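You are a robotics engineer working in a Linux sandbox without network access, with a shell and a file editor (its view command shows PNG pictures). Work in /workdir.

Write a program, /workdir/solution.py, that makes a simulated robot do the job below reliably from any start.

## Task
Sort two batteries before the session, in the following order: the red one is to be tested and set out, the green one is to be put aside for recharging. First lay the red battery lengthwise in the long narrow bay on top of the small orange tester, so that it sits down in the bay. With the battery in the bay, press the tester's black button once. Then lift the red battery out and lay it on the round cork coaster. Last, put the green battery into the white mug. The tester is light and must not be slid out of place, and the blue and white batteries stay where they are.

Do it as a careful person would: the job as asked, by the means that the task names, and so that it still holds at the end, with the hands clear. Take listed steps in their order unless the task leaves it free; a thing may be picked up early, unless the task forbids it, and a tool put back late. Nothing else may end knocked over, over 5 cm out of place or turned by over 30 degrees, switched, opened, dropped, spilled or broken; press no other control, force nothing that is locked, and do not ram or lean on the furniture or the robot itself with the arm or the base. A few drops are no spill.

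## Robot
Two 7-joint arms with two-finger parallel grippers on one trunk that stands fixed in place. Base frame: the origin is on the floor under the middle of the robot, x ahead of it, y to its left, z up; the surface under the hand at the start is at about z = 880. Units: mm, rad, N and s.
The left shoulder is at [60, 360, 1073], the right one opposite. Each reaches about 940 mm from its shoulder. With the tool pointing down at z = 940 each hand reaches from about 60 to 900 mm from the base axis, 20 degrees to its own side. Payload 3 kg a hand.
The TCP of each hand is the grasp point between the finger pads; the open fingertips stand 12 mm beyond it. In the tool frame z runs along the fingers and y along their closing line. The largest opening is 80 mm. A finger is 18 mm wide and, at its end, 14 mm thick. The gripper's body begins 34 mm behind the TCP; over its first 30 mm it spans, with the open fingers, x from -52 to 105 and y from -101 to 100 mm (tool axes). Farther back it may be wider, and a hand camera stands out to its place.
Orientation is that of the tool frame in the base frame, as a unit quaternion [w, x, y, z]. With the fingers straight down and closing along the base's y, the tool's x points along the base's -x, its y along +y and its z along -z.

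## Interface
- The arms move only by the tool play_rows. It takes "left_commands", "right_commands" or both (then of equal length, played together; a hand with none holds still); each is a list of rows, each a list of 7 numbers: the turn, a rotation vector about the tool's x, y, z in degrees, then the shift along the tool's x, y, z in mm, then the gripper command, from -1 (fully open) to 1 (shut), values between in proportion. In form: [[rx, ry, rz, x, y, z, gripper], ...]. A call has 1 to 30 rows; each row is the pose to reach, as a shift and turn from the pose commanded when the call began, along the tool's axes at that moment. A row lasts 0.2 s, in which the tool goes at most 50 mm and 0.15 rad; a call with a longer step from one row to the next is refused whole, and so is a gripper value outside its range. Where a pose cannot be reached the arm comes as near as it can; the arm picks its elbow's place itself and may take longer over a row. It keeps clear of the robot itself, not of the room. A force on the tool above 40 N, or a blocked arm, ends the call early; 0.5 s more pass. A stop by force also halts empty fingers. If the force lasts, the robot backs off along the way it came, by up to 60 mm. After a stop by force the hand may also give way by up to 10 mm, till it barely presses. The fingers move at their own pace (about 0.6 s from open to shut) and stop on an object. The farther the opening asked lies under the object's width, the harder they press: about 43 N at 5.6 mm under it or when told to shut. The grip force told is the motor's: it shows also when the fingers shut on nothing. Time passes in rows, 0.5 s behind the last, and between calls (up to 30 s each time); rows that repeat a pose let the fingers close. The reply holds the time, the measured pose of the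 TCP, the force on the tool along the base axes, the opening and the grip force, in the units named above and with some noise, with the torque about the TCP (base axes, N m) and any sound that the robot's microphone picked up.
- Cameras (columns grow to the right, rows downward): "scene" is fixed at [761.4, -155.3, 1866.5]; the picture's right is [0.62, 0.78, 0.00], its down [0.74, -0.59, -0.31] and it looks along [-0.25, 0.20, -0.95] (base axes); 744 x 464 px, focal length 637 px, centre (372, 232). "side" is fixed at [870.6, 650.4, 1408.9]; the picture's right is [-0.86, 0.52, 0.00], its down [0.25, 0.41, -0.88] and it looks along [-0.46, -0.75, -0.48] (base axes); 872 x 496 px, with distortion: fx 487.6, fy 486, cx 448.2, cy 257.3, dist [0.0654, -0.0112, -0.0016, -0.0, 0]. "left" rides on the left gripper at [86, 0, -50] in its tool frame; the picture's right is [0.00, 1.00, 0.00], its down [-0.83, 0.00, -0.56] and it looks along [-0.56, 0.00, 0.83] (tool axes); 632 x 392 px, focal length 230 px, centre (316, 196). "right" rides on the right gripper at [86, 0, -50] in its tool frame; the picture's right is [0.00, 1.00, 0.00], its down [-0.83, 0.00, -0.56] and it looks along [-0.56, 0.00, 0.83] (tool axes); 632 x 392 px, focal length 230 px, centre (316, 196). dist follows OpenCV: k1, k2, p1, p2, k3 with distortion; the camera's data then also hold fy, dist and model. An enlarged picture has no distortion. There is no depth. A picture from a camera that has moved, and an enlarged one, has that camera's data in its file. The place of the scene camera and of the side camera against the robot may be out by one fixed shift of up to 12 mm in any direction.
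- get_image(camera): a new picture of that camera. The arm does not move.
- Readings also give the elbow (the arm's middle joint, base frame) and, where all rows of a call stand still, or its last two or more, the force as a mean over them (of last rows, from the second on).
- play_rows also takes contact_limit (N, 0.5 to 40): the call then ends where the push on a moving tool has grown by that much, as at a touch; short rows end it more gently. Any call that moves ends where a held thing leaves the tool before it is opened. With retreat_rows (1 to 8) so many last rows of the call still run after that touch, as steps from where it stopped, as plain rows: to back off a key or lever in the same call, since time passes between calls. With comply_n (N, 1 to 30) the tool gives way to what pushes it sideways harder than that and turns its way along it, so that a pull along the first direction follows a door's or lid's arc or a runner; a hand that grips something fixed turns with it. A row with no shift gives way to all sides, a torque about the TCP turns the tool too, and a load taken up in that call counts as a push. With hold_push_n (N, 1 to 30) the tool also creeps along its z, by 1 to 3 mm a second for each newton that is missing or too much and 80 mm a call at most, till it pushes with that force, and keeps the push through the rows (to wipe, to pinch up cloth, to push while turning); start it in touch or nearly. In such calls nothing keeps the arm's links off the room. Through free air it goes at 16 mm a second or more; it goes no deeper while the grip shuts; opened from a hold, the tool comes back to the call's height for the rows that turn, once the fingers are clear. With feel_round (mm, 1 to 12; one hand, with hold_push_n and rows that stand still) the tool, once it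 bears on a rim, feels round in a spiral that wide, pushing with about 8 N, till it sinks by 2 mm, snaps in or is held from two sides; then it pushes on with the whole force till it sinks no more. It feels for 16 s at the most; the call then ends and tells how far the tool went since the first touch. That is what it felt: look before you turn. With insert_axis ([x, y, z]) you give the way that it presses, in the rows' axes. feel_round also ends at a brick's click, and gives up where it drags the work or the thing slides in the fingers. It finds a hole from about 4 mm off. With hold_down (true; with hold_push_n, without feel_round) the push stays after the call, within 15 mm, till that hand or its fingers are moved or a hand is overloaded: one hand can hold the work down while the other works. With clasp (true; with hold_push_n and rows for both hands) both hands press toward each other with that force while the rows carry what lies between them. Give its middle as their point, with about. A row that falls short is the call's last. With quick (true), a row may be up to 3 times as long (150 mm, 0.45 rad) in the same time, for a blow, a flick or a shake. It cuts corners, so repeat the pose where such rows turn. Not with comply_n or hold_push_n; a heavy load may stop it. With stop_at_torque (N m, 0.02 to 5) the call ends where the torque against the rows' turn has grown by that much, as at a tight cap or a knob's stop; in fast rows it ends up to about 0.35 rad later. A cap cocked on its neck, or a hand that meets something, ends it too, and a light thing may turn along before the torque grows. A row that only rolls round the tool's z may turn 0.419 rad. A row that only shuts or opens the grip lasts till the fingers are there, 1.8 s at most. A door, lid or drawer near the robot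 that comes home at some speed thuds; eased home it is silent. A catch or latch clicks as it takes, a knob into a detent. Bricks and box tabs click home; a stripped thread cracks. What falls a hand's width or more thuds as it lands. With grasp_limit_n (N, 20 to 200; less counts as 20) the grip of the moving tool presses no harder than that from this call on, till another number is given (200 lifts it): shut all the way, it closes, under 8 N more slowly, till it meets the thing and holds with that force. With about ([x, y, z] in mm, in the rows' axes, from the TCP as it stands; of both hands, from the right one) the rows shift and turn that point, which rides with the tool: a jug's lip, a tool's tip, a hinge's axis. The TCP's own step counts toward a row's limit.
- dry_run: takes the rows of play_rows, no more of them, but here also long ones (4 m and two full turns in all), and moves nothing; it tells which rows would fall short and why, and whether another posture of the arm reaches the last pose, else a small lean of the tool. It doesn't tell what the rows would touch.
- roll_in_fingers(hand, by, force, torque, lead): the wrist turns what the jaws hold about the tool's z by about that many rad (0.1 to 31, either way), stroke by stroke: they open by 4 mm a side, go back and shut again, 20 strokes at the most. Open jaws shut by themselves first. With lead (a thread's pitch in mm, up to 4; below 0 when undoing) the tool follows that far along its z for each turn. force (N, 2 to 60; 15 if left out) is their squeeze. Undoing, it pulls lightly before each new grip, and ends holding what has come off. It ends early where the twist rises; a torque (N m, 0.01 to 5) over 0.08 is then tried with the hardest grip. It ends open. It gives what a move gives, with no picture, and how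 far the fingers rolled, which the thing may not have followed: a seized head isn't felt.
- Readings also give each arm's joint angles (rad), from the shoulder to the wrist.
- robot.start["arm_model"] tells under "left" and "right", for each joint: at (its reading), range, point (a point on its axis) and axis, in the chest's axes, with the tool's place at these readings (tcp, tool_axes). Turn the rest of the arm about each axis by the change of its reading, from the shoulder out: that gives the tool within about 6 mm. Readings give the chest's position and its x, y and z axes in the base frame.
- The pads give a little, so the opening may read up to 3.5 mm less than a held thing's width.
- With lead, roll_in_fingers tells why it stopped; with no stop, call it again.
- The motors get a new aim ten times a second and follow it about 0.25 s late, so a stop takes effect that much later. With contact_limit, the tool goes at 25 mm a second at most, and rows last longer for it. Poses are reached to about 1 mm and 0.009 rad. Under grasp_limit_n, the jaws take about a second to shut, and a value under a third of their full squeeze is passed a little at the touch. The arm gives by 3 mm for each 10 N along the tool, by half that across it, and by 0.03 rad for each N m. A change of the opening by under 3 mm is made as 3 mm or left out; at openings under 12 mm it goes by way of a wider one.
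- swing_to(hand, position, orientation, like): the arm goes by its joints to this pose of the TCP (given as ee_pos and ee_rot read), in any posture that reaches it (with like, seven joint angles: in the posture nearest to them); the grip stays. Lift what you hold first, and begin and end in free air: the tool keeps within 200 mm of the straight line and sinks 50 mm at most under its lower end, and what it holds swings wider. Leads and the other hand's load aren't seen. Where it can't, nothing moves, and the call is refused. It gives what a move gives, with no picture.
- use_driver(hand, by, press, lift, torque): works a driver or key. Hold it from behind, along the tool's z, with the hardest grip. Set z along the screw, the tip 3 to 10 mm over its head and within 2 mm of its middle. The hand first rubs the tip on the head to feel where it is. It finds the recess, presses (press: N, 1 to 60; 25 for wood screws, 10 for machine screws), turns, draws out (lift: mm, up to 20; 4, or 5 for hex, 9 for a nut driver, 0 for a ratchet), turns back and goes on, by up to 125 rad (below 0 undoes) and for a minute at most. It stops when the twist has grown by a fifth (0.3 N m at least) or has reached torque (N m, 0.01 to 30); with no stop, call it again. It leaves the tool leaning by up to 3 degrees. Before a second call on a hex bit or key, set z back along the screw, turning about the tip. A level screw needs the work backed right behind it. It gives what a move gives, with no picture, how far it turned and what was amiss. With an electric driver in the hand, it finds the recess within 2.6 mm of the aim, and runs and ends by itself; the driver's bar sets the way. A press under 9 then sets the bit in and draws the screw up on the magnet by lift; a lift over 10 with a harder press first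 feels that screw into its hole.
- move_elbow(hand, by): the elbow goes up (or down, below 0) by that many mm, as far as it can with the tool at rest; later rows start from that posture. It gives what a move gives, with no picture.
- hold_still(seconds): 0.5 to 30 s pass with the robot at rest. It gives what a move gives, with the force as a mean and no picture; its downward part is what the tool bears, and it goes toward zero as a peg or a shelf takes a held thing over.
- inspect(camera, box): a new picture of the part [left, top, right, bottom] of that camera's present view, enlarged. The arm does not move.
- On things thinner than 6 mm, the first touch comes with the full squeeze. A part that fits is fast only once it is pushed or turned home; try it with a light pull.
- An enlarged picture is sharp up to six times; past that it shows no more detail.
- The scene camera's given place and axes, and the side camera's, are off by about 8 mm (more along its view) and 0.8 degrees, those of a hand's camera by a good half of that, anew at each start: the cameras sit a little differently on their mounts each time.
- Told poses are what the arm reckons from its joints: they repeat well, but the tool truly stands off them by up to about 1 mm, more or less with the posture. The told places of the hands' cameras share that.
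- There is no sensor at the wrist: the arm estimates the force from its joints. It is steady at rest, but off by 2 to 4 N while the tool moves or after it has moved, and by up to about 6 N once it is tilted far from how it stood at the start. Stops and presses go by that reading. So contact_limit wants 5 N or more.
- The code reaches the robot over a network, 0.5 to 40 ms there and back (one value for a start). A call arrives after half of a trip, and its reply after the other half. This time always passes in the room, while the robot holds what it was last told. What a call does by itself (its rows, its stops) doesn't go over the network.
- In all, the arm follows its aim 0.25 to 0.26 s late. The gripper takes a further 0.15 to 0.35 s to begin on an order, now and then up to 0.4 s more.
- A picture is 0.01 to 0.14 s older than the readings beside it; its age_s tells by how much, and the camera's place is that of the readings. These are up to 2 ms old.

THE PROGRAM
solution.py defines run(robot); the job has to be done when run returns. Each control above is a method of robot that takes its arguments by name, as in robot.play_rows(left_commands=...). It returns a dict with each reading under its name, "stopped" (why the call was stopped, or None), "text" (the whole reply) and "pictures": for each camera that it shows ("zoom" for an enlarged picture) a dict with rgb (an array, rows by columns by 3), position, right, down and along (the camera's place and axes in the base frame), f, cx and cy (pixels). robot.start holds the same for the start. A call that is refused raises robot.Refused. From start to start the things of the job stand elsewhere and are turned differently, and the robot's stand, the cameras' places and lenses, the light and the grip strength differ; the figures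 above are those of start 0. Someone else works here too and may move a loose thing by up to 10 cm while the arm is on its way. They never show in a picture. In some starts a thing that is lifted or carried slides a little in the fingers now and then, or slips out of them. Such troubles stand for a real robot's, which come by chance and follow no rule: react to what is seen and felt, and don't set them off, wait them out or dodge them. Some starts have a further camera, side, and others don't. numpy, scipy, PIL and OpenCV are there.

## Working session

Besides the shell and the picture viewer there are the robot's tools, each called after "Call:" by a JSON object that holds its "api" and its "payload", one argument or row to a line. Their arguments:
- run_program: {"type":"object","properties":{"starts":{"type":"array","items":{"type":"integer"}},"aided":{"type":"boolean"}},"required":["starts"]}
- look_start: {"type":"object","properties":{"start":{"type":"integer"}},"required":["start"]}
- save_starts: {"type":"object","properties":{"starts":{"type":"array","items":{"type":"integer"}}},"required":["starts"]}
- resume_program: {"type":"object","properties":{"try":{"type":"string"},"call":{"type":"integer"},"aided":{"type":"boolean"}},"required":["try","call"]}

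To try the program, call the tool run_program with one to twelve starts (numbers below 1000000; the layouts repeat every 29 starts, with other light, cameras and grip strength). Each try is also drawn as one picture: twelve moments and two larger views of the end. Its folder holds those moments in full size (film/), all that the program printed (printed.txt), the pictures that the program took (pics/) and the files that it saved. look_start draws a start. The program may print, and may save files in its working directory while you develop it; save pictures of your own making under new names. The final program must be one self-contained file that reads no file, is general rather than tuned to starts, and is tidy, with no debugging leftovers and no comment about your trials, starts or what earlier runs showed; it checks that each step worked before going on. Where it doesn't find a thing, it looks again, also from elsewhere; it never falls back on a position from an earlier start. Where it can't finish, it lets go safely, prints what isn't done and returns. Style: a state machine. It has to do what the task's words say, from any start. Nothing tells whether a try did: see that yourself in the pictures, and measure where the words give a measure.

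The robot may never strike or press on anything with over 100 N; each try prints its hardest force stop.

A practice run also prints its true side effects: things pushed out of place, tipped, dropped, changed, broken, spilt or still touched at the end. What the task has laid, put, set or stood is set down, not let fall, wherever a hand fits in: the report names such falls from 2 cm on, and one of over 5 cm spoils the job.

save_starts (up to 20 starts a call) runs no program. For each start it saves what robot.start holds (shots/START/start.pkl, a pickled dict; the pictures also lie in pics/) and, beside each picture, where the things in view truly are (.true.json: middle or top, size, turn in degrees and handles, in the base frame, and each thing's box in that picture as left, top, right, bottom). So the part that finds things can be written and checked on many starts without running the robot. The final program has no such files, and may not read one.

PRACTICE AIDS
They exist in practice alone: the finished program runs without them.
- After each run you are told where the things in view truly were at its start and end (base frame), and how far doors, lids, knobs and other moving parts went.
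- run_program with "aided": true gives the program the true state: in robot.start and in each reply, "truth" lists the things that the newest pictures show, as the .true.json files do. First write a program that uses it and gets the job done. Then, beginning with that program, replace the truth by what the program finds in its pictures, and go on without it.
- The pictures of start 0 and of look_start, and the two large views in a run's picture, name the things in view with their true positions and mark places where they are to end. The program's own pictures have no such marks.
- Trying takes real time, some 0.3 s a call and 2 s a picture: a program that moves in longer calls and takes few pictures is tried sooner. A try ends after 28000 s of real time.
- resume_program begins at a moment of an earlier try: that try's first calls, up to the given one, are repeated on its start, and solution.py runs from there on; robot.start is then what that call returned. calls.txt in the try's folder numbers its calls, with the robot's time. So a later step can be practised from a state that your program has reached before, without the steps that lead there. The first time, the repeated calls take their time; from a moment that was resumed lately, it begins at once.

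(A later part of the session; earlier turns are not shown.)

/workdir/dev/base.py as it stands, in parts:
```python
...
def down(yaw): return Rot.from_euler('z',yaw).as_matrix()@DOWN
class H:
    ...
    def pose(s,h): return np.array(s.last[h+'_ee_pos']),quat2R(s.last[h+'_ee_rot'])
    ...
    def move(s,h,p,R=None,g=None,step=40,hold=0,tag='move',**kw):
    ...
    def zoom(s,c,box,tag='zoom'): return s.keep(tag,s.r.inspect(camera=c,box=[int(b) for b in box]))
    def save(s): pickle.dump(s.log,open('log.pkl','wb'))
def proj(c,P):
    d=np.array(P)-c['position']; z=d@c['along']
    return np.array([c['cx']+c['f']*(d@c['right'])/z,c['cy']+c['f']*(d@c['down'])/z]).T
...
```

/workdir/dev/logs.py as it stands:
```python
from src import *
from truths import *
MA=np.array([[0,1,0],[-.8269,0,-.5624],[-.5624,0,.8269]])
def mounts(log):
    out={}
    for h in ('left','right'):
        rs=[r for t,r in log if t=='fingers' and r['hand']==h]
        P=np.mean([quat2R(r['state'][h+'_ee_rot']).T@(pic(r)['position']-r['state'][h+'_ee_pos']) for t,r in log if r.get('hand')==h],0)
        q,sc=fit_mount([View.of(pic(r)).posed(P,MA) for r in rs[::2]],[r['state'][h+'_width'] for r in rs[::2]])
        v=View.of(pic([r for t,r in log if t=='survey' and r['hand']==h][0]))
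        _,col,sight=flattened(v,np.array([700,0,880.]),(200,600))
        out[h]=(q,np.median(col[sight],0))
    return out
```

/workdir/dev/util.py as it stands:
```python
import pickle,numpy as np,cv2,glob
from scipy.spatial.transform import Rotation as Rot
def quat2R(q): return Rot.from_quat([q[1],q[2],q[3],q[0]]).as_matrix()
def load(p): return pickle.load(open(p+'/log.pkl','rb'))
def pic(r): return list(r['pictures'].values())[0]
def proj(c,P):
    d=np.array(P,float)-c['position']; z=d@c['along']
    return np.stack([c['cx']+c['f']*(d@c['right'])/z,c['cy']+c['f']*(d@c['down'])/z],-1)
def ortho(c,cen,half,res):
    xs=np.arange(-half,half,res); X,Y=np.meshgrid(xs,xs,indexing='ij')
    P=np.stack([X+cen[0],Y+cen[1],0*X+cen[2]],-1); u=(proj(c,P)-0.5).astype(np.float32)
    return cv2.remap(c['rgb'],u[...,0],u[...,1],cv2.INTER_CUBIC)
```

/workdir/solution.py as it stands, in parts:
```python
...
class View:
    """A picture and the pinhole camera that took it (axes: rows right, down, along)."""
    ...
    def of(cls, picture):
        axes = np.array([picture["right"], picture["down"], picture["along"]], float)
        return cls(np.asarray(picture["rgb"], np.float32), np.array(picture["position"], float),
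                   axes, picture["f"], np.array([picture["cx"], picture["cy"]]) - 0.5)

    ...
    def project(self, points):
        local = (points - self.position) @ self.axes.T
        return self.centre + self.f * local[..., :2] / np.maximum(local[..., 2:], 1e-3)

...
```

```bash
cd /workdir && cat src/80_job.py dev/trace.py
```

```text
# ---------------------------------------------------------------- the state machine

STEPS = ("lay the red battery in the tester's bay", "press the tester's button",
         "lay the red battery on the coaster", "put the green battery into the mug")
NAMES = {"red": "red battery", "green": "green battery"}
MOST_VISITS = 9


class Job:
    """Each state is a method that returns the next one; a Setback leads to after_setback."""

    def __init__(self, robot):
        self.hands = [Hand(robot, "left"), Hand(robot, "right")]
        self.scene = Camera(robot, "scene")
        self.table = Table()
        self.things = self.table.things
        self.planner = Planner(self.table, self.hands)
        self.plan = None
        self.done = 0  # how many of the STEPS hold
        self.surveys = 0

    # ---- moving and looking

    @property
    def holder(self):
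        return next((hand for hand in self.hands if hand.load), None)

    @property
    def errand(self):
        """The battery whose turn it is, and where it has to go."""
        return (("red", "tester"), ("red", "tester"), ("red", "coaster"), ("green", "mug"))[min(self.done, 3)]

    def safe_height(self, hand, pose):
        if "mug" not in self.things:
            return self.table.height + MUG_HEIGHT + 60
        held = [hand.load.kind] if hand.load else []
        return max(self.table.height + 80, *np.add(self.table.floor(pose, hand.opening, 60, held), [32, 12]))

    def move(self, hand, goal):
        """Up, across and, feeling its way, down again."""
        start, goal = hand.pose, hand.unwound(goal)
        distance, swing = start.gap(goal)
        height = max(start.position[2], goal.position[2])
        if distance > 15 or swing > 0.25:
            heights = [self.safe_height(hand, start.towards(goal, part)) for part in np.linspace(0, 1, 11)]
            if start.position[2] < max(heights) - 5:
                hand.go(start.at_height(max(heights)))
            height = max(*heights[5:], goal.position[2])
            if height < max(heights) - 5:
                hand.go(start.towards(goal, 0.5).at_height(max(heights)))
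        hand.go(goal.at_height(height))
        if not hand.lower(goal.position[2]):
            raise Setback(f"something is in the {hand.name} hand's way")

    def park(self, hand):
        if np.linalg.norm(hand.position - hand.rest.position) > 20:
            self.move(hand, hand.rest)

    def travel(self, hand, goal):
        """Moves one hand, with the other out of its way."""
        self.park(self.hands[hand is self.hands[0]])
        self.move(hand, goal)

    def nearest_hands(self, kind):
        if kind not in self.things:
            return self.hands
        return sorted(self.hands, key=lambda hand: np.linalg.norm(hand.position - self.things[kind].centre))

    def look_down_on(self, point, distance):
        plan = self.planner.looking(point, distance)
        if plan:
            self.travel(plan.hand, plan.pose)

    def find(self, kind):
        """Looks from where the hands are, then where the scene camera hints, then from other places."""
        def seen():
            return any(self.table.seek(hand, kind) for hand in self.nearest_hands(kind))

        if seen():
            return self.things[kind]
        if self.table.seek(self.scene, kind):
            self.look_down_on(self.things[kind].centre, 240)
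            if seen():
                return self.things[kind]
        for (x, y, yaw), hand in product(((520, 150, 0), (640, 380, 0), (660, 200, -1.2), (420, 330, 0)), self.hands):
            self.travel(hand, Pose(np.array([x, hand.side * y, self.table.height + 300]), hand.side * yaw, 0.2))
            if self.table.seek(hand, kind):
                return self.things[kind]
        raise Setback(f"the {NAMES.get(kind, kind)} is not to be found")

    def mind_mug(self, point):
        """The mug is tall and may have been moved: a hand that is high enough looks where it stands."""
        mug = self.things["mug"]
        if level_distance(mug.centre, point) < 330:
            any(self.table.seek(hand, "mug") for hand in self.nearest_hands("mug")
                if hand.position[2] > mug.centre[2] + 90)

    def approach(self, planning, look):
        """Brings a hand over the planned pose, and follows the aim until a look from there bears it out."""
        for attempt in range(7):
            self.plan = plan = planning()
            if not plan:
                raise Setback("there is no room or reach for the hand")
            hand = plan.hand
            distance, swing = hand.pose.gap(plan.pose)
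            if not hand.load and plan.opening != hand.opening:
                hand.open_to(plan.opening)
            if attempt and distance < 4 and swing < 0.1 and hand.position[2] < plan.pose.position[2] + 2 * HOVER:
                hand.align(plan.pose)
                return plan
            self.travel(hand, plan.pose.raised(HOVER + MUG_DEPTH * (hand.grip == "side" and bool(hand.load))))
            look()
        raise Setback("the aim does not settle")

    def carry_to(self, kind):
        """Brings the load over the tester, the coaster or the mug."""
        hand = self.holder

        def look():
            self.find(kind)
            hand.check_load()

        if kind != "mug":
            self.mind_mug(self.things[kind].centre)
        return self.approach(lambda: self.planner.placing(hand, hand.load, hand.grip, self.things[kind]), look)

    def release(self, hand, room):
        load = hand.load
        way = hand.rotation @ load.axis
        self.things[load.kind] = Thing(load.kind, hand.pose.point(load.centre), np.arctan2(way[1], way[0]))
        hand.let_go(room)

    def is_bare(self, spot):
        """Whether a hand's camera sees nothing but the table round the spot."""
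        for hand in self.hands:
            if hand.outlook().inside(hand.outlook().project(spot.centre), 20):
                _, colour, sight = flattened(hand.close_up(spot.centre, 70), spot.centre, (44, 44))
                rough = np.linalg.norm(np.gradient(blurred(colour[..., 2], 0.8)), axis=0)
                tinted = np.linalg.norm((colour - hand.table_colour)[..., :2], axis=-1)
                if sight.mean() > 0.6:
                    return ((rough > 0.07) | (tinted > 0.2))[sight].mean() < 0.02
        return True

    # ---- states

    def survey(self):
        for hand in self.hands:
            place = np.array([540 + 40 * (self.surveys % 3), hand.side * 230, TABLE + 330 - 50 * (self.surveys % 3)])
            hand.go(Pose(place))
        self.surveys += 1
        for hand in self.hands:
            hand.calibrate()
        self.table.height = self.find("tester").centre[2] - TESTER[2]
        for kind in ("mug", "coaster", "green", "red"):
            self.find(kind)
        self.look_down_on(self.things["tester"].centre, 200)
        self.table.height = self.find("tester").centre[2] - TESTER[2]
        for kind, thing in self.things.items():
            thing.centre[2] = self.table.height + HEIGHT[kind]
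        return self.take

    def take(self):
        kind, goal = self.errand
        in_bay = self.table.seated(self.things[kind])

        def look():
            if in_bay:  # its walls hide the battery's sides, and tell its place better
                tester = self.find("tester")
                self.things[kind].centre = tester.point(BAY + RADIUS * EZ)
                self.things[kind].yaw = tester.yaw + np.pi * (self.things[kind].axis @ tester.axis < 0)
            else:
                self.find(kind)

        look()
        self.mind_mug(self.things[kind].centre)
        plan = self.approach(lambda: self.planner.taking(self.things[kind], self.things[goal]), look)
        hand, battery = plan.hand, self.things[kind]
        if plan.by_touch:
            if hand.touch_down(plan.pose) > 3:
                raise Setback("the fingers do not get down beside the battery")
            hand.shift(0.6 * EZ, 1)
        elif not hand.lower(plan.pose.position[2]):
            raise Setback("the fingers do not get down beside the battery")
        hand.open_to(0)
        if abs(hand.reading("width") - HELD_WIDTH[plan.grip]) > 2.5:
            hand.open_to(plan.opening)
            raise Setback(f"the fingers did not close on the {kind} battery")
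        centre, axis = (battery.centre - hand.position) @ hand.rotation, battery.axis @ hand.rotation
        quarter = np.round(np.arctan2(axis[1], axis[0]) / (np.pi / 2)) * np.pi / 2
        hand.grip, hand.load = plan.grip, Thing(kind, centre * [1, 0, 1], quarter, np.arcsin(axis[2]))
        hand.shift(HOVER * EZ, 5)
        hand.check_load()
        if abs(hand.load.centre[0]) > 11 or not self.planner.placing(hand, hand.load, hand.grip, self.things[goal]):
            return self.lay_aside
        return {"tester": self.seat, "coaster": self.lay_on_coaster, "mug": self.put_into_mug}[goal]

    def lay_aside(self):
        """Sets the battery down on a free place, to take it anew."""
        hand = self.holder
        tried = []
        for spot in self.planner.free_spots(hand.load.kind):
            if len(tried) > 4 or any(level_distance(spot.centre, other.centre) < 40 for other in tried):
                continue
            self.plan = plan = self.planner.placing(hand, hand.load, hand.grip, spot)
            if plan:
                tried.append(spot)
                self.travel(hand, plan.pose.raised(2 * HOVER))
                if self.is_bare(spot):
                    hand.touch_down(plan.pose)
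                    self.release(hand, 12)
                    return self.take
        raise Setback("there is no free place on the table")

    def seat(self):
        plan = self.carry_to("tester")
        hand = plan.hand
        if not -3 < hand.touch_down(plan.pose) < 2.2:
            raise Setback("the red battery does not go down into the bay")
        hand.shift(0.6 * EZ, 1)
        self.release(hand, 9)
        return self.check_seat

    def check_seat(self):
        self.look_down_on(self.things["tester"].point(BAY), 170)
        self.find("tester")
        self.done = int(self.table.seated(self.find("red")))
        return self.press if self.done else self.take

    def press(self):
        self.mind_mug(self.things["tester"].centre)
        plan = self.approach(self.planner.pressing, lambda: self.find("tester"))
        hand, top = plan.hand, plan.pose.position[2]
        if not hand.lower(top + 4):
            raise Setback("the fingers do not get down to the button")
        for way in (top - 3.5 - hand.position[2], -1.5, -1.5):
            stopped = hand.shift(way * EZ, 1.0)
            if "click" in str(hand.reply.get("heard")):
                self.done = 2
            if self.done == 2 or stopped:
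                break
        if hand.position[2] > top - 3.5:  # held up at the end of the button's way
            self.done = 2
        hand.shift(HOVER * EZ, 6)
        if self.done < 2:
            raise Setback("the button was missed")
        return self.take

    def lay_on_coaster(self):
        plan = self.carry_to("coaster")
        if abs(plan.hand.touch_down(plan.pose)) > 6.5:
            raise Setback("the red battery does not come down on the coaster")
        self.release(plan.hand, 12)
        return self.check_coaster

    def red_is_on_coaster(self):
        return level_distance(self.find("coaster").centre, self.find("red").centre) < COASTER_RADIUS - LENGTH / 2

    def check_coaster(self):
        self.look_down_on(self.things["coaster"].centre, 190)
        self.done = 3 if self.red_is_on_coaster() else 2
        return self.check_mug if self.done == 3 and self.green_may_be_in_mug() else self.take

    def green_may_be_in_mug(self):
        return level_distance(self.things["green"].centre, self.things["mug"].centre) < MUG_OUTER

    def put_into_mug(self):
        plan = self.carry_to("mug")
        hand = plan.hand
        if not hand.lower(plan.pose.position[2]):
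            raise Setback("the green battery does not go down into the mug")
        self.release(hand, 6)
        return self.check_mug

    def check_mug(self):
        self.look_down_on(self.things["mug"].centre, 170)
        before = self.things["mug"].centre
        if level_distance(self.find("mug").centre, before) > 12:
            return self.check_mug
        hand, top = self.nearest_hands("mug")[0], self.things["mug"].centre
        points, colour, sight = flattened(hand.close_up(top, 50), top, (MUG_INNER, MUG_INNER))
        within = sight & (np.linalg.norm(points - top, axis=-1) < MUG_INNER - 1)
        if likeness(colour - hand.table_colour, TINT["green"])[within].sum() * CELL ** 2 < 40:
            return self.take
        self.done = 4
        return self.finish

    def finish(self):
        for hand in self.hands:
            self.park(hand)
        if self.red_is_on_coaster():
            return None
        self.done = 2
        return self.take

    def after_setback(self, state):
        """Gets the hands clear of the things, and picks the state that starts the step over."""
        self.planner.failed += [self.plan] if self.plan else []
        self.plan = None
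        for hand in self.hands:
            if hand.position[2] < self.table.height + 120:
                hand.shift(HOVER * EZ, 6)
        if self.holder:
            return self.lay_aside
        if state in (self.survey, self.finish, self.check_seat, self.check_coaster, self.check_mug):
            return state
        if state == self.press:
            return self.check_seat if self.done < 2 else self.take
        return self.check_mug if state == self.put_into_mug else self.look_again

    def look_again(self):
        kind = self.errand[0]
        self.look_down_on(self.things[kind].centre, 260)
        self.find(kind)
        return self.take

    def give_up(self):
        """Sets down what is held and takes the hands away."""
        for action in (self.lay_aside, self.set_down_here):
            with suppress(Setback):
                if self.holder:
                    action()
        for hand in self.hands:
            with suppress(Setback):
                self.park(hand)

    def set_down_here(self):
        hand = self.holder
        hand.touch_down(hand.pose.at_height(self.table.height + TIP + 3))
        self.release(hand, 12)

    def run(self):
        state, visits = self.survey, Counter()
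        while state and visits[state, self.done] < MOST_VISITS:
            visits[state, self.done] += 1
            try:
                state = state()
            except Setback as setback:
                print(f"{state.__name__}: {setback}")
                with suppress(Setback):
                    state = self.after_setback(state)
        if state:
            self.give_up()
        print("Not done: " + "; ".join(STEPS[self.done:]) if self.done < len(STEPS) else "All done.")


def run(robot):
    Job(robot).run()


# ======== dev harness (not part of the final program)
import functools, pickle, time, traceback
_LOG = open("trace.txt", "w"); _V = []
def _r(x):
    if isinstance(x, Thing): return f"{x.kind}{np.round(x.centre,1).tolist()} yaw{np.degrees(x.yaw):.1f} p{np.degrees(x.pitch):.1f} q{x.quality:.2f}" + (f" h{np.round(np.degrees(x.handles)).astype(int).tolist()}" if x.handles else "")
    if isinstance(x, Pose): return f"{np.round(x.position,1).tolist()} yaw{np.degrees(x.yaw):.0f} t{x.tilt:.2f}"
    if isinstance(x, Plan): return f"plan({x.hand.name} {_r(x.pose)} {x.grip} o{x.opening} touch={x.by_touch} c{x.cost:.1f})"
    if isinstance(x, Camera): return x.name
    if isinstance(x, (np.ndarray, float)): return str(np.round(x, 2).tolist())
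    if isinstance(x, View): return "view"
    if isinstance(x, (str, bool, int, np.bool_)) or x is None: return str(x)
    return getattr(x, "__name__", "")
def _log(*a): print(*a, file=_LOG, flush=True)
def _wrap(cls, name, extra=None, pre=False):
    f = getattr(cls, name)
    @functools.wraps(f)
    def g(self, *a, **k):
        if pre: _log("==", name, f"t={self.hands[0].reply['time_s']}/{self.hands[1].reply['time_s']} cpu={time.process_time():.0f}")
        try: r = f(self, *a, **k)
        except Setback as e:
            if pre: _log("!! SETBACK", name, e)
            raise
        if not pre and k.get("from_here", True): _log("  ", name, _r(self), *map(_r, a), "->", _r(r), extra(self) if extra else "")
        return r
    setattr(cls, name, g)
def _h(h): return f"@{_r(h.pose)} F{h.reading('contact_force').tolist()} w{h.reading('width')} {h.reply['stopped'] or ''} {h.reply.get('heard','')}"
for _n in ("go", "shift", "open_to"): _wrap(Hand, _n, _h)
_wrap(Hand, "touch_down"); _wrap(Hand, "check_load", lambda h: _r(h.load)); _wrap(Hand, "calibrate", lambda h: _r(h.change * [1, 1, 1, 57, 57, 57]))
_wrap(Table, "sight"); _wrap(Table, "seated"); _wrap(Job, "is_bare")
for _n in ("taking", "placing", "pressing"): _wrap(Planner, _n)
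for _n in ("survey take lay_aside seat check_seat press lay_on_coaster check_coaster put_into_mug check_mug finish look_again give_up").split(): _wrap(Job, _n, pre=True)
def _fit(f):
    def g(view, guess, *a):
        r = f(view, guess, *a); _log("      fit", len(_V), _r(r))
        _V.append((f.__name__, view.rgb.astype(np.uint8), view.position, view.axes, view.f, view.centre, view.hidden, vars(guess), vars(r), a)); return r
    return g
for _k in FIT: FIT[_k] = _fit(FIT[_k])
_fm = fit_mount
def fit_mount(*a):
    r = _fm(*a); _log("      mount quality", round(r[1], 2)); return r
_fs = fit_sleeve
def fit_sleeve(view, guess, spread, *a):
    return _fit(_fs)(view, guess, spread, *a) if a else _fs(view, guess, spread)
def run(robot):
    try: Job(robot).run()
    except Exception: _log(traceback.format_exc()); raise
    finally: _log("cpu", time.process_time()); pickle.dump(_V, open("views.pkl", "wb"))
```

```bash
cd /workdir && cat dev/vw.py dev/t_plan.py dev/truths.py dev/src.py; ls runs dev
```

```text
from src import *
def views(run):
    out=[]
    for name,rgb,pos,axes,f,c,hid,g,r,a in pickle.load(open(f'/workdir/runs/{run}/views.pkl','rb')):
        v=View(rgb.astype(np.float32),pos,axes,f,c); v.hidden=list(hid)
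        out.append((name,v,Thing(**g),Thing(**r),a))
    return out
def draw(v,r):
    im=np.ascontiguousarray(v.rgb[...,::-1].astype(np.uint8))
    for h in v.hidden: cv2.polylines(im,[h],True,(255,200,0),1)
    if r.kind in('red','green'): P=np.r_[sleeve_edges(r.centre,r.axis,v.position)[:,0],[r.centre+25*r.axis]]
    elif r.kind=='tester': P=placed(TESTER_EDGES,spin(r.yaw),r.centre)[:,0]
    else: P=ring_edge(r.centre,50 if r.kind=='coaster' else MUG_INNER,np.linspace(0,6.28,40),0)[:,0]
    for u in v.project(P): cv2.circle(im,tuple(np.round(np.clip(u,-999,9999)).astype(int)),1,(0,255,255),-1)
    return im
if __name__=='__main__':
    import sys
    ims=[]
    for arg in sys.argv[1:]:
        run,idx=arg.split(':'); V=views(run)
        for i in map(int,idx.split(',')):
            name,v,g,r,a=V[i]; im=draw(v,r); im=cv2.resize(im,(474,294),interpolation=cv2.INTER_AREA)
            cv2.putText(im,f'{run[4:]}:{i} {r.kind} q{r.quality:.2f} z{r.centre[2]:.1f}',(4,14),0,.5,(255,255,255),1); ims.append(im)
    while len(ims)%3: ims.append(ims[0]*0)
    cv2.imwrite('/workdir/dev/m.png',np.concatenate([np.concatenate(ims[i:i+3],1) for i in range(0,len(ims),3)],0))
from src import *
from truths import *
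import time
exec(open('/workdir/dev/trace.py').read().split('def _log')[0].replace('_LOG = open("trace.txt", "w");','').replace(' _V = []','_V=[]'))
class Rb: pass
for s in range(29):
    rb=Rb(); rb.start=pickle.load(open(f'/workdir/shots/{s}/start.pkl','rb')); J=Job(rb); T=truth_of(s)
    for k,(p,a) in T.items(): J.things[k]=Thing(k,np.r_[p[:2],880+HEIGHT[k]],a if k!='mug' else 0,handles=(a-.13,a,a+.13) if k=='mug' else ())
    t=time.time(); th=J.things
    a=J.planner.taking(th['red'],th['tester']); th['red']=Thing('red',th['tester'].point(BAY+RADIUS*EZ),0.)
    p=J.planner.pressing(); b=J.planner.taking(th['red'],th['coaster']); th['red']=Thing('red',th['coaster'].centre+7*EZ,0.); c=J.planner.taking(th['green'],th['mug'])
    f=lambda x: x and f"{x.hand.name[0]} {x.grip} y{np.degrees(wrap(x.pose.yaw)):.0f} t{x.pose.tilt} z{x.pose.position[2]:.0f} o{x.opening} {'T' if x.by_touch else ''} c{x.cost:.1f}"
    print(s,f(a),'|',p.hand.name[0],round(p.cost,1),'|',f(b),'|',f(c),'|',len(J.planner.free_spots('green')),round(time.time()-t,1))
import json,glob,pickle,numpy as np
def parse(T):
    o={}
    for t in T:
        n=t['name']
        if n=='rechargeable battery' and t['centre'][0]<900 or False: o.setdefault('bats',{})[tuple(t['centre'])]=t
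        elif n=="battery tester's bay" and t['top'][0]<800: o['bay']=t
        elif n in('mug','coaster'):
            if n!='battery tester' or t['centre'][0]<800: o[n]=t
    return o
def truth_of(s):
    T=[]
    for f in glob.glob(f'/workdir/shots/{s}/pics/*.true.json'):
        j=json.load(open(f)); T+=j if isinstance(j,list) else j.get('things',j.get('truth'))
    return norm(T)
def norm(T):
    o=parse(T); b=list(o.get('bats',{}).values()); r={}
    if len(b)>=2:
        red=max(b,key=lambda t:t['centre'][1]); green=min(b,key=lambda t:t['centre'][1])
        r['red']=(np.array(red['centre'],float),np.radians(red['yaw']+90)); r['green']=(np.array(green['centre'],float),np.radians(green['yaw']+90))
    if 'mug' in o:
        a=np.radians(o['mug']['yaw']); r['mug']=(np.array(o['mug']['centre'])-17.7*np.array([np.cos(a),np.sin(a),0])+[0,0,47.5],a)
    if 'coaster' in o: r['coaster']=(np.array(o['coaster']['centre'],float)+[0,0,3],0)
    if 'bay' in o: r['tester']=(np.array(o['bay']['top'],float)+[0,-30,8],0)
    return r
import glob,sys
sys.path.insert(0,'/workdir/dev')
from util import *
for _f in sorted(glob.glob('/workdir/src/*.py')): exec(compile(open(_f).read(),_f,'exec'))
dev:
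ba.py
base.py
cal.pkl
e1.py
e2.py
e3.py
e4.py
fL.pkl
fing.py
fing2.py
logs.py
m.png
m2.png
m_a.png
m_b.png
mont.py
src.py
summ.py
t1.py
t_b.py
t_c.py
t_coarse.py
t_fine.py
t_fing.py
t_geo.py
t_h.py
t_m.py
t_o.py
t_plan.py
trace.py
truths.py
util.py
vw.py

runs:
003_start0
004_start0
005_start0
006_start1
006_start13
006_start2
006_start3
006_start4
006_start5
006_start8
006_start9
007_start1
```

View /workdir/start0/pics/000_scene.png

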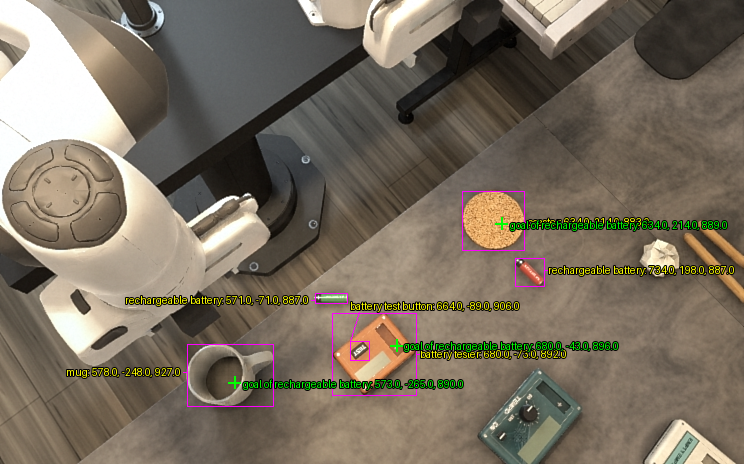

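```bash
cd /workdir && grep -E "==|!!|fit |check_load" runs/007_start1/trace.txt | cut -c1-150 | head -90; ls runs/007_start1 | head -20
```

```text
== survey t=0.0/0.0 cpu=1
      fit 0 tester[631.0, 118.1, 904.9] yaw0.1 p0.0 q1.00
      fit 1 mug[820.4, -98.0, 971.6] yaw0.0 p0.0 q0.36 h[0, 7, 15, 22, 112, 120, 128, 135, 142, 150, 158, 165, 172, 180, 188, 195, 202, 210, 218, 225,
      fit 2 mug[760.1, 676.5, 972.5] yaw0.0 p0.0 q0.25 h[0, 7, 15, 22, 30, 38, 45, 53, 60, 68, 75, 82, 90, 98, 105, 158, 165, 172, 180, 188, 195, 202,
      fit 3 mug[679.9, -314.4, 975.0] yaw0.0 p0.0 q0.96 h[53]
      fit 4 coaster[707.7, 260.1, 884.4] yaw0.0 p0.0 q0.93
      fit 5 green[524.4, -266.9, 887.8] yaw52.9 p-0.0 q0.81
      fit 6 red[752.1, 40.5, 891.1] yaw65.7 p0.0 q0.94
      fit 7 tester[630.6, 118.7, 903.7] yaw0.0 p0.0 q1.00
== take t=21.5/18.6 cpu=5
      fit 8 red[749.5, 32.0, 887.9] yaw-114.3 p-0.0 q0.97
      fit 9 red[747.6, 32.2, 887.3] yaw-114.3 p-0.0 q0.94
      fit 10 red[2.1, -0.3, 9.1] yaw89.9 p0.1 q0.88
   check_load left -> None red[2.1, -0.3, 9.1] yaw89.9 p0.1 q0.88
== seat t=45.8/18.6 cpu=5
      fit 11 tester[629.2, 120.4, 904.2] yaw349.9 p0.0 q0.24
      fit 12 tester[629.3, 119.9, 905.9] yaw359.2 p0.0 q0.33
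      fit 13 tester[629.7, 117.7, 904.3] yaw360.1 p0.0 q1.00
      fit 14 red[1.8, -0.3, 9.0] yaw89.6 p0.4 q0.84
   check_load left -> None red[1.8, -0.3, 9.0] yaw89.6 p0.4 q0.84
== check_seat t=67.3/18.6 cpu=6
      fit 15 tester[629.5, 117.4, 904.0] yaw0.1 p0.0 q0.98
      fit 16 red[629.1, 148.0, 903.0] yaw0.3 p-0.0 q1.00
== press t=70.3/18.6 cpu=7
      fit 17 tester[629.2, 118.0, 904.3] yaw0.1 p0.0 q1.00
== take t=83.2/18.6 cpu=7
      fit 18 tester[629.0, 118.0, 904.2] yaw0.1 p0.0 q0.99
      fit 19 tester[629.1, 118.2, 904.5] yaw0.1 p0.0 q0.98
      fit 20 red[1.5, -0.2, 13.6] yaw89.6 p0.0 q0.97
   check_load left -> None red[1.5, -0.2, 13.6] yaw89.6 p0.0 q0.97
== lay_on_coaster t=98.2/18.6 cpu=7
      fit 21 coaster[704.7, 259.5, 885.6] yaw0.0 p0.0 q1.00
      fit 22 red[1.2, -0.3, 13.7] yaw89.7 p-0.1 q0.88
   check_load left -> None red[1.2, -0.3, 13.7] yaw89.7 p-0.1 q0.88
== check_coaster t=112.5/18.6 cpu=8
      fit 23 coaster[704.7, 259.2, 886.0] yaw0.0 p0.0 q0.95
      fit 24 red[704.3, 258.5, 892.4] yaw0.1 p0.0 q0.94
== take t=115.4/18.6 cpu=8
      fit 25 green[523.2, -267.5, 888.8] yaw53.2 p-0.1 q1.00
      fit 26 mug[679.1, -314.4, 974.5] yaw0.0 p0.0 q0.98 h[0, 7, 15, 22, 30, 38, 45, 53, 60, 165, 172, 180, 188, 195, 202, 210, 218, 225, 232, 240, 24
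      fit 27 green[525.6, -266.2, 887.1] yaw53.0 p-0.0 q0.97
      fit 28 green[0.5, -0.2, 8.6] yaw89.8 p0.2 q0.84
   check_load right -> None green[0.5, -0.2, 8.6] yaw89.8 p0.2 q0.84
== lay_aside t=123.2/138.3 cpu=9
== take t=123.2/153.3 cpu=9
      fit 29 green[561.9, -96.9, 887.1] yaw60.1 p-0.0 q0.97
      fit 30 mug[404.3, 633.0, 972.8] yaw0.0 p0.0 q0.27 h[7, 15, 22, 30, 38, 45, 53, 75, 82, 90, 98, 142, 165, 210, 218, 225, 262, 285, 292, 300, 338,
      fit 31 mug[811.4, -66.5, 975.6] yaw0.0 p0.0 q0.31 h[0, 7, 15, 30, 53, 60, 68, 90, 98, 105, 112, 120, 128, 135, 142, 150, 158, 165, 188, 195, 202
      fit 32 mug[484.9, 683.1, 977.9] yaw0.0 p0.0 q0.18 h[68, 112, 120, 128, 142, 165, 172, 180, 188, 195, 202, 210, 218, 225, 232, 248, 255, 262, 270
      fit 33 green[562.2, -96.4, 886.4] yaw59.8 p0.2 q0.94
      fit 34 green[1.0, -0.0, 7.8] yaw-180.1 p0.9 q0.56
   check_load right -> None green[1.0, -0.0, 7.8] yaw-180.1 p0.9 q0.56
== put_into_mug t=123.2/175.1 cpu=11
      fit 35 mug[680.2, -314.4, 975.6] yaw0.0 p0.0 q0.89 h[0, 7, 15, 22, 30, 38, 45, 53, 60, 68, 75, 82, 90, 98, 105, 112, 120, 210, 270, 292, 322, 34
      fit 36 green[0.2, -0.1, 8.3] yaw-179.9 p0.5 q0.75
   check_load right -> None green[0.2, -0.1, 8.3] yaw-179.9 p0.5 q0.75
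== check_mug t=123.2/193.0 cpu=11
      fit 37 mug[679.8, -315.0, 975.6] yaw0.0 p0.0 q0.88 h[38, 53]
== finish t=123.2/195.9 cpu=11
      fit 38 coaster[709.0, 258.6, 883.9] yaw0.0 p0.0 q0.98
      fit 39 red[703.5, 260.1, 897.3] yaw-0.4 p0.2 q0.50
      fit 40 red[704.4, 259.7, 896.1] yaw-0.3 p0.2 q0.47
      fit 41 red[908.3, -192.9, 885.5] yaw84.6 p-0.0 q0.39
      fit 42 red[886.8, -127.8, 893.5] yaw-93.2 p-0.0 q0.39
      fit 43 red[702.5, 249.7, 881.6] yaw-0.5 p-0.0 q0.94
      fit 44 red[705.0, 260.3, 892.6] yaw-0.4 p0.0 q1.00
calls.txt
film
film.png
pics
printed.txt
solution.py
trace.txt
views.pkl
```

```bash
cd /workdir/dev && python vw.py 007_start1:6,8,9,39,34,36 && cat t_fine.py
```

```text
from logs import *
import time
R={}
for s in (1,2,3,4,5,8,9,13):
    log=load(f'/workdir/runs/006_start{s}'); M=mounts(log); T0=truth_of(s)
    for t,r in log:
        if t not in('bat','tester','coaster','mugz'): continue
        h=r['hand']; k={'bat':'red' if h=='left' else 'green','mugz':'mug'}.get(t,t)
        T={**T0,**norm(r['truth'])}; p,a=T[k]
        v=View.of(pic(r)).shifted(M[h][0])
        C=candidates(v,M[h][1],k,np.r_[p[:2]+7,880+HEIGHT[k]],(100,100))
        if not C: print(s,k,'none'); continue
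        f=FIT[k](v,Thing(k,C[0][1],C[0][2])); g=f.at_height(880+HEIGHT[k],v.position)
        row=[C[0][0],f.quality,f.centre[2]-880-HEIGHT[k],*(g.centre-p)[:2],np.degrees(wrap(f.yaw-a)) if k not in('mug','coaster') else 0,cap_darkness(v,f) if t=='bat' else 0]
        R.setdefault(k,[]).append(row)
        if k!='tester' or f.quality<.7: print(s,k,np.round(row,2))
for k in R: print(k,np.mean(R[k],0).round(2),np.std(R[k],0).round(2),np.min(R[k],0).round(2))
```

View /workdir/dev/m.png

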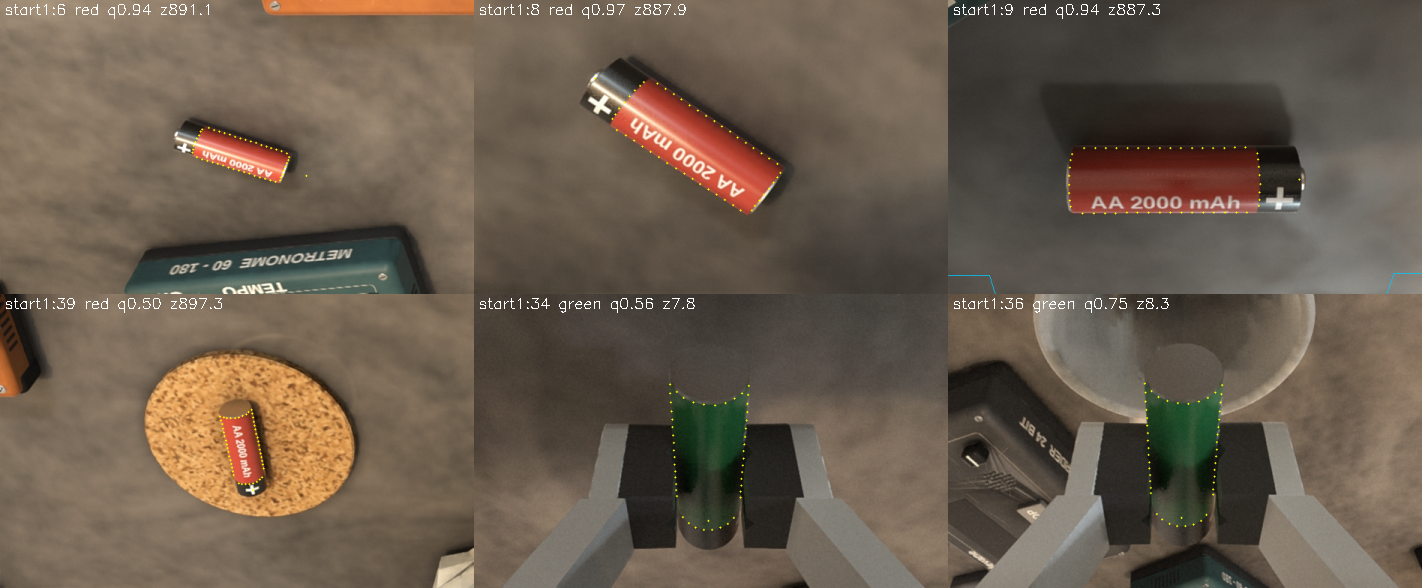

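```bash
cd /workdir/dev
cat logs.py util.py | head -60; cat base.py | head -80
```

```text
from src import *
from truths import *
MA=np.array([[0,1,0],[-.8269,0,-.5624],[-.5624,0,.8269]])
def mounts(log):
    out={}
    for h in ('left','right'):
        rs=[r for t,r in log if t=='fingers' and r['hand']==h]
        P=np.mean([quat2R(r['state'][h+'_ee_rot']).T@(pic(r)['position']-r['state'][h+'_ee_pos']) for t,r in log if r.get('hand')==h],0)
        q,sc=fit_mount([View.of(pic(r)).posed(P,MA) for r in rs[::2]],[r['state'][h+'_width'] for r in rs[::2]])
        v=View.of(pic([r for t,r in log if t=='survey' and r['hand']==h][0]))
        _,col,sight=flattened(v,np.array([700,0,880.]),(200,600))
        out[h]=(q,np.median(col[sight],0))
    return out
import pickle,numpy as np,cv2,glob
from scipy.spatial.transform import Rotation as Rot
def quat2R(q): return Rot.from_quat([q[1],q[2],q[3],q[0]]).as_matrix()
def load(p): return pickle.load(open(p+'/log.pkl','rb'))
def pic(r): return list(r['pictures'].values())[0]
def proj(c,P):
    d=np.array(P,float)-c['position']; z=d@c['along']
    return np.stack([c['cx']+c['f']*(d@c['right'])/z,c['cy']+c['f']*(d@c['down'])/z],-1)
def ortho(c,cen,half,res):
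    xs=np.arange(-half,half,res); X,Y=np.meshgrid(xs,xs,indexing='ij')
    P=np.stack([X+cen[0],Y+cen[1],0*X+cen[2]],-1); u=(proj(c,P)-0.5).astype(np.float32)
    return cv2.remap(c['rgb'],u[...,0],u[...,1],cv2.INTER_CUBIC)
import numpy as np, pickle, cv2
from scipy.spatial.transform import Rotation as Rot
def quat2R(q): return Rot.from_quat([q[1],q[2],q[3],q[0]]).as_matrix()
DOWN=np.diag([-1.,1.,-1.])
def down(yaw): return Rot.from_euler('z',yaw).as_matrix()@DOWN
class H:
    def __init__(s,robot):
        s.r=robot; s.last=robot.start; s.g={'left':-1,'right':-1}; s.log=[]
        s.cmd={h:s.pose(h) for h in ('left','right')}
    def pose(s,h): return np.array(s.last[h+'_ee_pos']),quat2R(s.last[h+'_ee_rot'])
    def keep(s,tag,rep):
        if 'left_ee_pos' in rep: s.last=rep
        s.log.append((tag,rep)); return rep
    def move(s,h,p,R=None,g=None,step=40,hold=0,tag='move',**kw):
        p0,R0=s.cmd[h]
        if R is None: R=R0
        if g is not None: s.g[h]=g
        d=R0.T@(np.array(p)-p0); w=Rot.from_matrix(R0.T@R).as_rotvec()
        n=int(max(1,np.ceil(np.linalg.norm(d)/step),np.ceil(np.linalg.norm(w)/0.13)))
        rows=[[*np.degrees(w*k/n),*(d*k/n),s.g[h]] for k in range(1,n+1)]
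        rows+= [rows[-1]]*hold
        rows=[[float(x) for x in r] for r in rows]
        rep=s.keep(tag,s.r.play_rows(**{h+'_commands':rows},**kw))
        p1,R1=s.pose(h)
        s.cmd[h]=(np.array(p,float),R) if not rep['stopped'] else (p1,R)
        if 'heard' in rep: print('HEARD',rep['heard'])
        print(tag,h,'t',rep['time_s'],'err',np.round(p1-p,1),np.round(Rot.from_matrix(R1@R.T).as_rotvec(),4),'F',rep[h+'_contact_force'],'w',rep[h+'_width'],rep[h+'_grip_force'],rep['stopped'],list(rep.get('pictures',{})))
        return rep
    def pic(s,c,tag='pic'): return s.keep(tag,s.r.get_image(camera=c))
    def zoom(s,c,box,tag='zoom'): return s.keep(tag,s.r.inspect(camera=c,box=[int(b) for b in box]))
    def save(s): pickle.dump(s.log,open('log.pkl','wb'))
def proj(c,P):
    d=np.array(P)-c['position']; z=d@c['along']
    return np.array([c['cx']+c['f']*(d@c['right'])/z,c['cy']+c['f']*(d@c['down'])/z]).T
def truth(robot,name):
    return [t for t in robot.start['truth'] if t['name']==name]
def grip(w): return 1-w/40
def fine(h,s,p,R,n=3,tol=0.3,**kw):
    for i in range(n):
        h.move(s,p,R,tag='fine',**kw)
        if np.linalg.norm(h.pose(s)[0]-p)<tol: break
def zoomat(h,cam,P,half,tag):
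    c=h.pic(cam,tag+'_full')['pictures'][cam]; u=proj(c,P); H_,W_=c['rgb'].shape[:2]
    a=half; b=half*H_/W_
    x=np.clip(u[0],a,W_-a); y=np.clip(u[1],b,H_-b)
    r=h.zoom(cam,[x-a,y-b,x+a,y+b],tag)
    print('   ',tag,[(t['name'][-6:],t.get('centre'),t.get('yaw'),t.get('tilt',t.get('now'))) for t in h.log[-2][1].get('truth',[]) if 'batt' in t['name'] and 'centre' in t and t['centre'][0]<900])
def wrap(a): return (a+np.pi/2)%np.pi-np.pi/2
CAMP=np.array([86.5,0,-50.]); CAMR=np.array([[0,1,0],[-.8266,0,-.5628],[-.5628,0,.8266]])
def hz(h,L,P,half,tag):
    p,R=h.pose(L); d=CAMR@(R.T@(np.array(P)-p)-CAMP); u=np.array([316,196])+229.8*d[:2]/d[2]
    a=half; b=half*392/632
    x=np.clip(u[0],a,632-a); y=np.clip(u[1],b,392-b)
    r=h.zoom(L,[x-a,y-b,x+a,y+b],tag); r['state']={k:v for k,v in h.last.items() if k.startswith(L)}; r['hand']=L
def hp(h,L,tag):
    r=h.pic(L,tag); r['state']={k:v for k,v in h.last.items() if k.startswith(L)}; r['hand']=L
```

```bash
cd /workdir && cp solution.py dev/sol_007.py && cat dev/base.py > solution.py && cat >> solution.py <<'EOF'

def run(robot):
    h=H(robot); c=robot.start['pictures']['side']; E=np.array(c['position'])
    P=np.array([600.,250,1230]); 
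    def shot(tag):
        p,R=h.pose('left'); u=proj(c,p-60*R[:,2]); r=h.zoom('side',[u[0]-190,u[1]-108,u[0]+190,u[1]+108],tag); r['pose']=(p,R)
    v=E-P; yaw=np.arctan2(v[1],v[0])
    h.move('left',P,down(yaw-np.pi/2),g=0.2,hold=2); shot('y')
    h.move('left',P,down(yaw-np.pi/2)@Rot.from_rotvec([-0.3,0,0]).as_matrix(),hold=2); shot('y2')
    h.move('left',P,down(yaw-np.pi/2)@Rot.from_rotvec([0.3,0,0]).as_matrix(),hold=2); shot('y3')
    h.move('left',P,down(yaw),hold=2); shot('x')
    h.move('left',P,down(yaw)@Rot.from_rotvec([0,-0.6,0]).as_matrix(),hold=2); shot('x2')
    h.move('left',P,down(yaw)@Rot.from_rotvec([0,-1.3,0]).as_matrix(),hold=2); shot('z')
    h.save()
EOF
```

```text
(no output)
```

Call:
{"api": "run_program", "payload": {
  "starts": [0]
}}

```text
start 0: the program ran to its end; ended at 13 s after 12 calls; force stops 0; side effects: none; picture: runs/008_start0/film.png
truly, at the start (base frame, mm): rechargeable battery middle [734.0, 198.0, 887.0], turned 93.0 degrees; battery tester's bay top [680.0, -43.0, 896.0], turned -90.0 degrees; battery test button middle [664.0, -89.0, 906.0], slid to -0.0 (shut 0.0, open 2.0); coaster middle [634.0, 214.0, 883.0], turned 177.0 degrees; rechargeable battery middle [571.0, -71.0, 887.0], turned 141.0 degrees; mug middle [578.0, -248.0, 927.0], turned 74.0 degrees; battery tester middle [680.0, -73.0, 892.0], turned -90.0 degrees
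truly, at the end (base frame, mm): rechargeable battery middle [734.0, 198.0, 887.0], turned 93.0 degrees; battery tester's bay top [680.0, -43.0, 896.0], turned -90.0 degrees; battery test button middle [664.0, -89.0, 906.0], slid to -0.0 (shut 0.0, open 2.0); coaster middle [634.0, 214.0, 883.0], turned 177.0 degrees; rechargeable battery middle [571.0, -71.0, 887.0], turned 141.0 degrees; mug middle [578.0, -248.0, 927.0], turned 74.0 degrees; battery tester middle [680.0, -73.0, 892.0], turned -90.0 degrees; crumpled lyric sheet middle [849.0, 370.0, 902.0], turned 0.0 degrees
truly, parts that move: battery test button slides from 0 (shut) to 2 (open) mm: -0 at the start, -0 to -0 on the way, -0 at the end
move left t 1.9 err [-0.1  0.4 -0.5] [ 0.0006  0.0019 -0.0005] F [-0.2, -1.1, -0.4] w 32.0 0.1 None []
move left t 3.5 err [ 0.2 -1.1 -0.1] [-0.0009  0.0037  0.0017] F [0.9, 0.2, 0.7] w 32.0 0.1 None []
move left t 5.4 err [-0.5 -0.4  0.3] [ 0.0009 -0.0026 -0.0048] F [-0.7, -0.5, 0.0] w 32.0 0.0 None []
move left t 8.9 err [-0.3 -0.3 -0.1] [-0.0035 -0.0019 -0.0027] F [0.2, -1.0, -0.7] w 32.0 0.0 None []
move left t 10.8 err [-0.1 -0.6  0.3] [ 0.0018 -0.0017  0.0004] F [1.7, 1.0, -0.5] w 32.0 0.0 None []
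move left t 13.0 err [-0.4 -0.7  0.3] [ 0.0015 -0.003   0.0047] F [3.0, 1.3, -0.8] w 32.0 0.1 None []
```

```bash
cd /workdir && cp dev/sol_007.py solution.py && cd dev && cat > t_hg.py <<'EOF'
from src import *
log=load('/workdir/runs/008_start0'); ims=[]
for t,r in log:
    if 'pose' not in r: continue
    v=View.of(pic(r)); p,R=r['pose']; im=np.ascontiguousarray(v.rgb[...,::-1].astype(np.uint8))
    def line(a,b,c):
        u=v.project(p+np.array([a,b],float)@R.T); cv2.line(im,tuple(u[0].astype(int)),tuple(u[1].astype(int)),c,1,cv2.LINE_AA)
    def box(lo,hi,c):
        for i,j in product((0,1),(0,1)):
            B=[lo,hi]
            line([lo[0],B[i][1],B[j][2]],[hi[0],B[i][1],B[j][2]],c); line([B[i][0],lo[1],B[j][2]],[B[i][0],hi[1],B[j][2]],c); line([B[i][0],B[j][1],lo[2]],[B[i][0],B[j][1],hi[2]],c)
    box([-33,-102,-105],[33,102,-34],(0,255,0)); box([-53,-42,-105],[106,42,-34],(0,0,255)); box([-9,16,-6],[9,30,12.4],(255,255,0))
    ims.append(im)
cv2.imwrite('m.png',np.concatenate([np.concatenate(ims[i:i+2],1) for i in range(0,6,2)],0))
EOF
python t_hg.py
```

```text
(no output)
```

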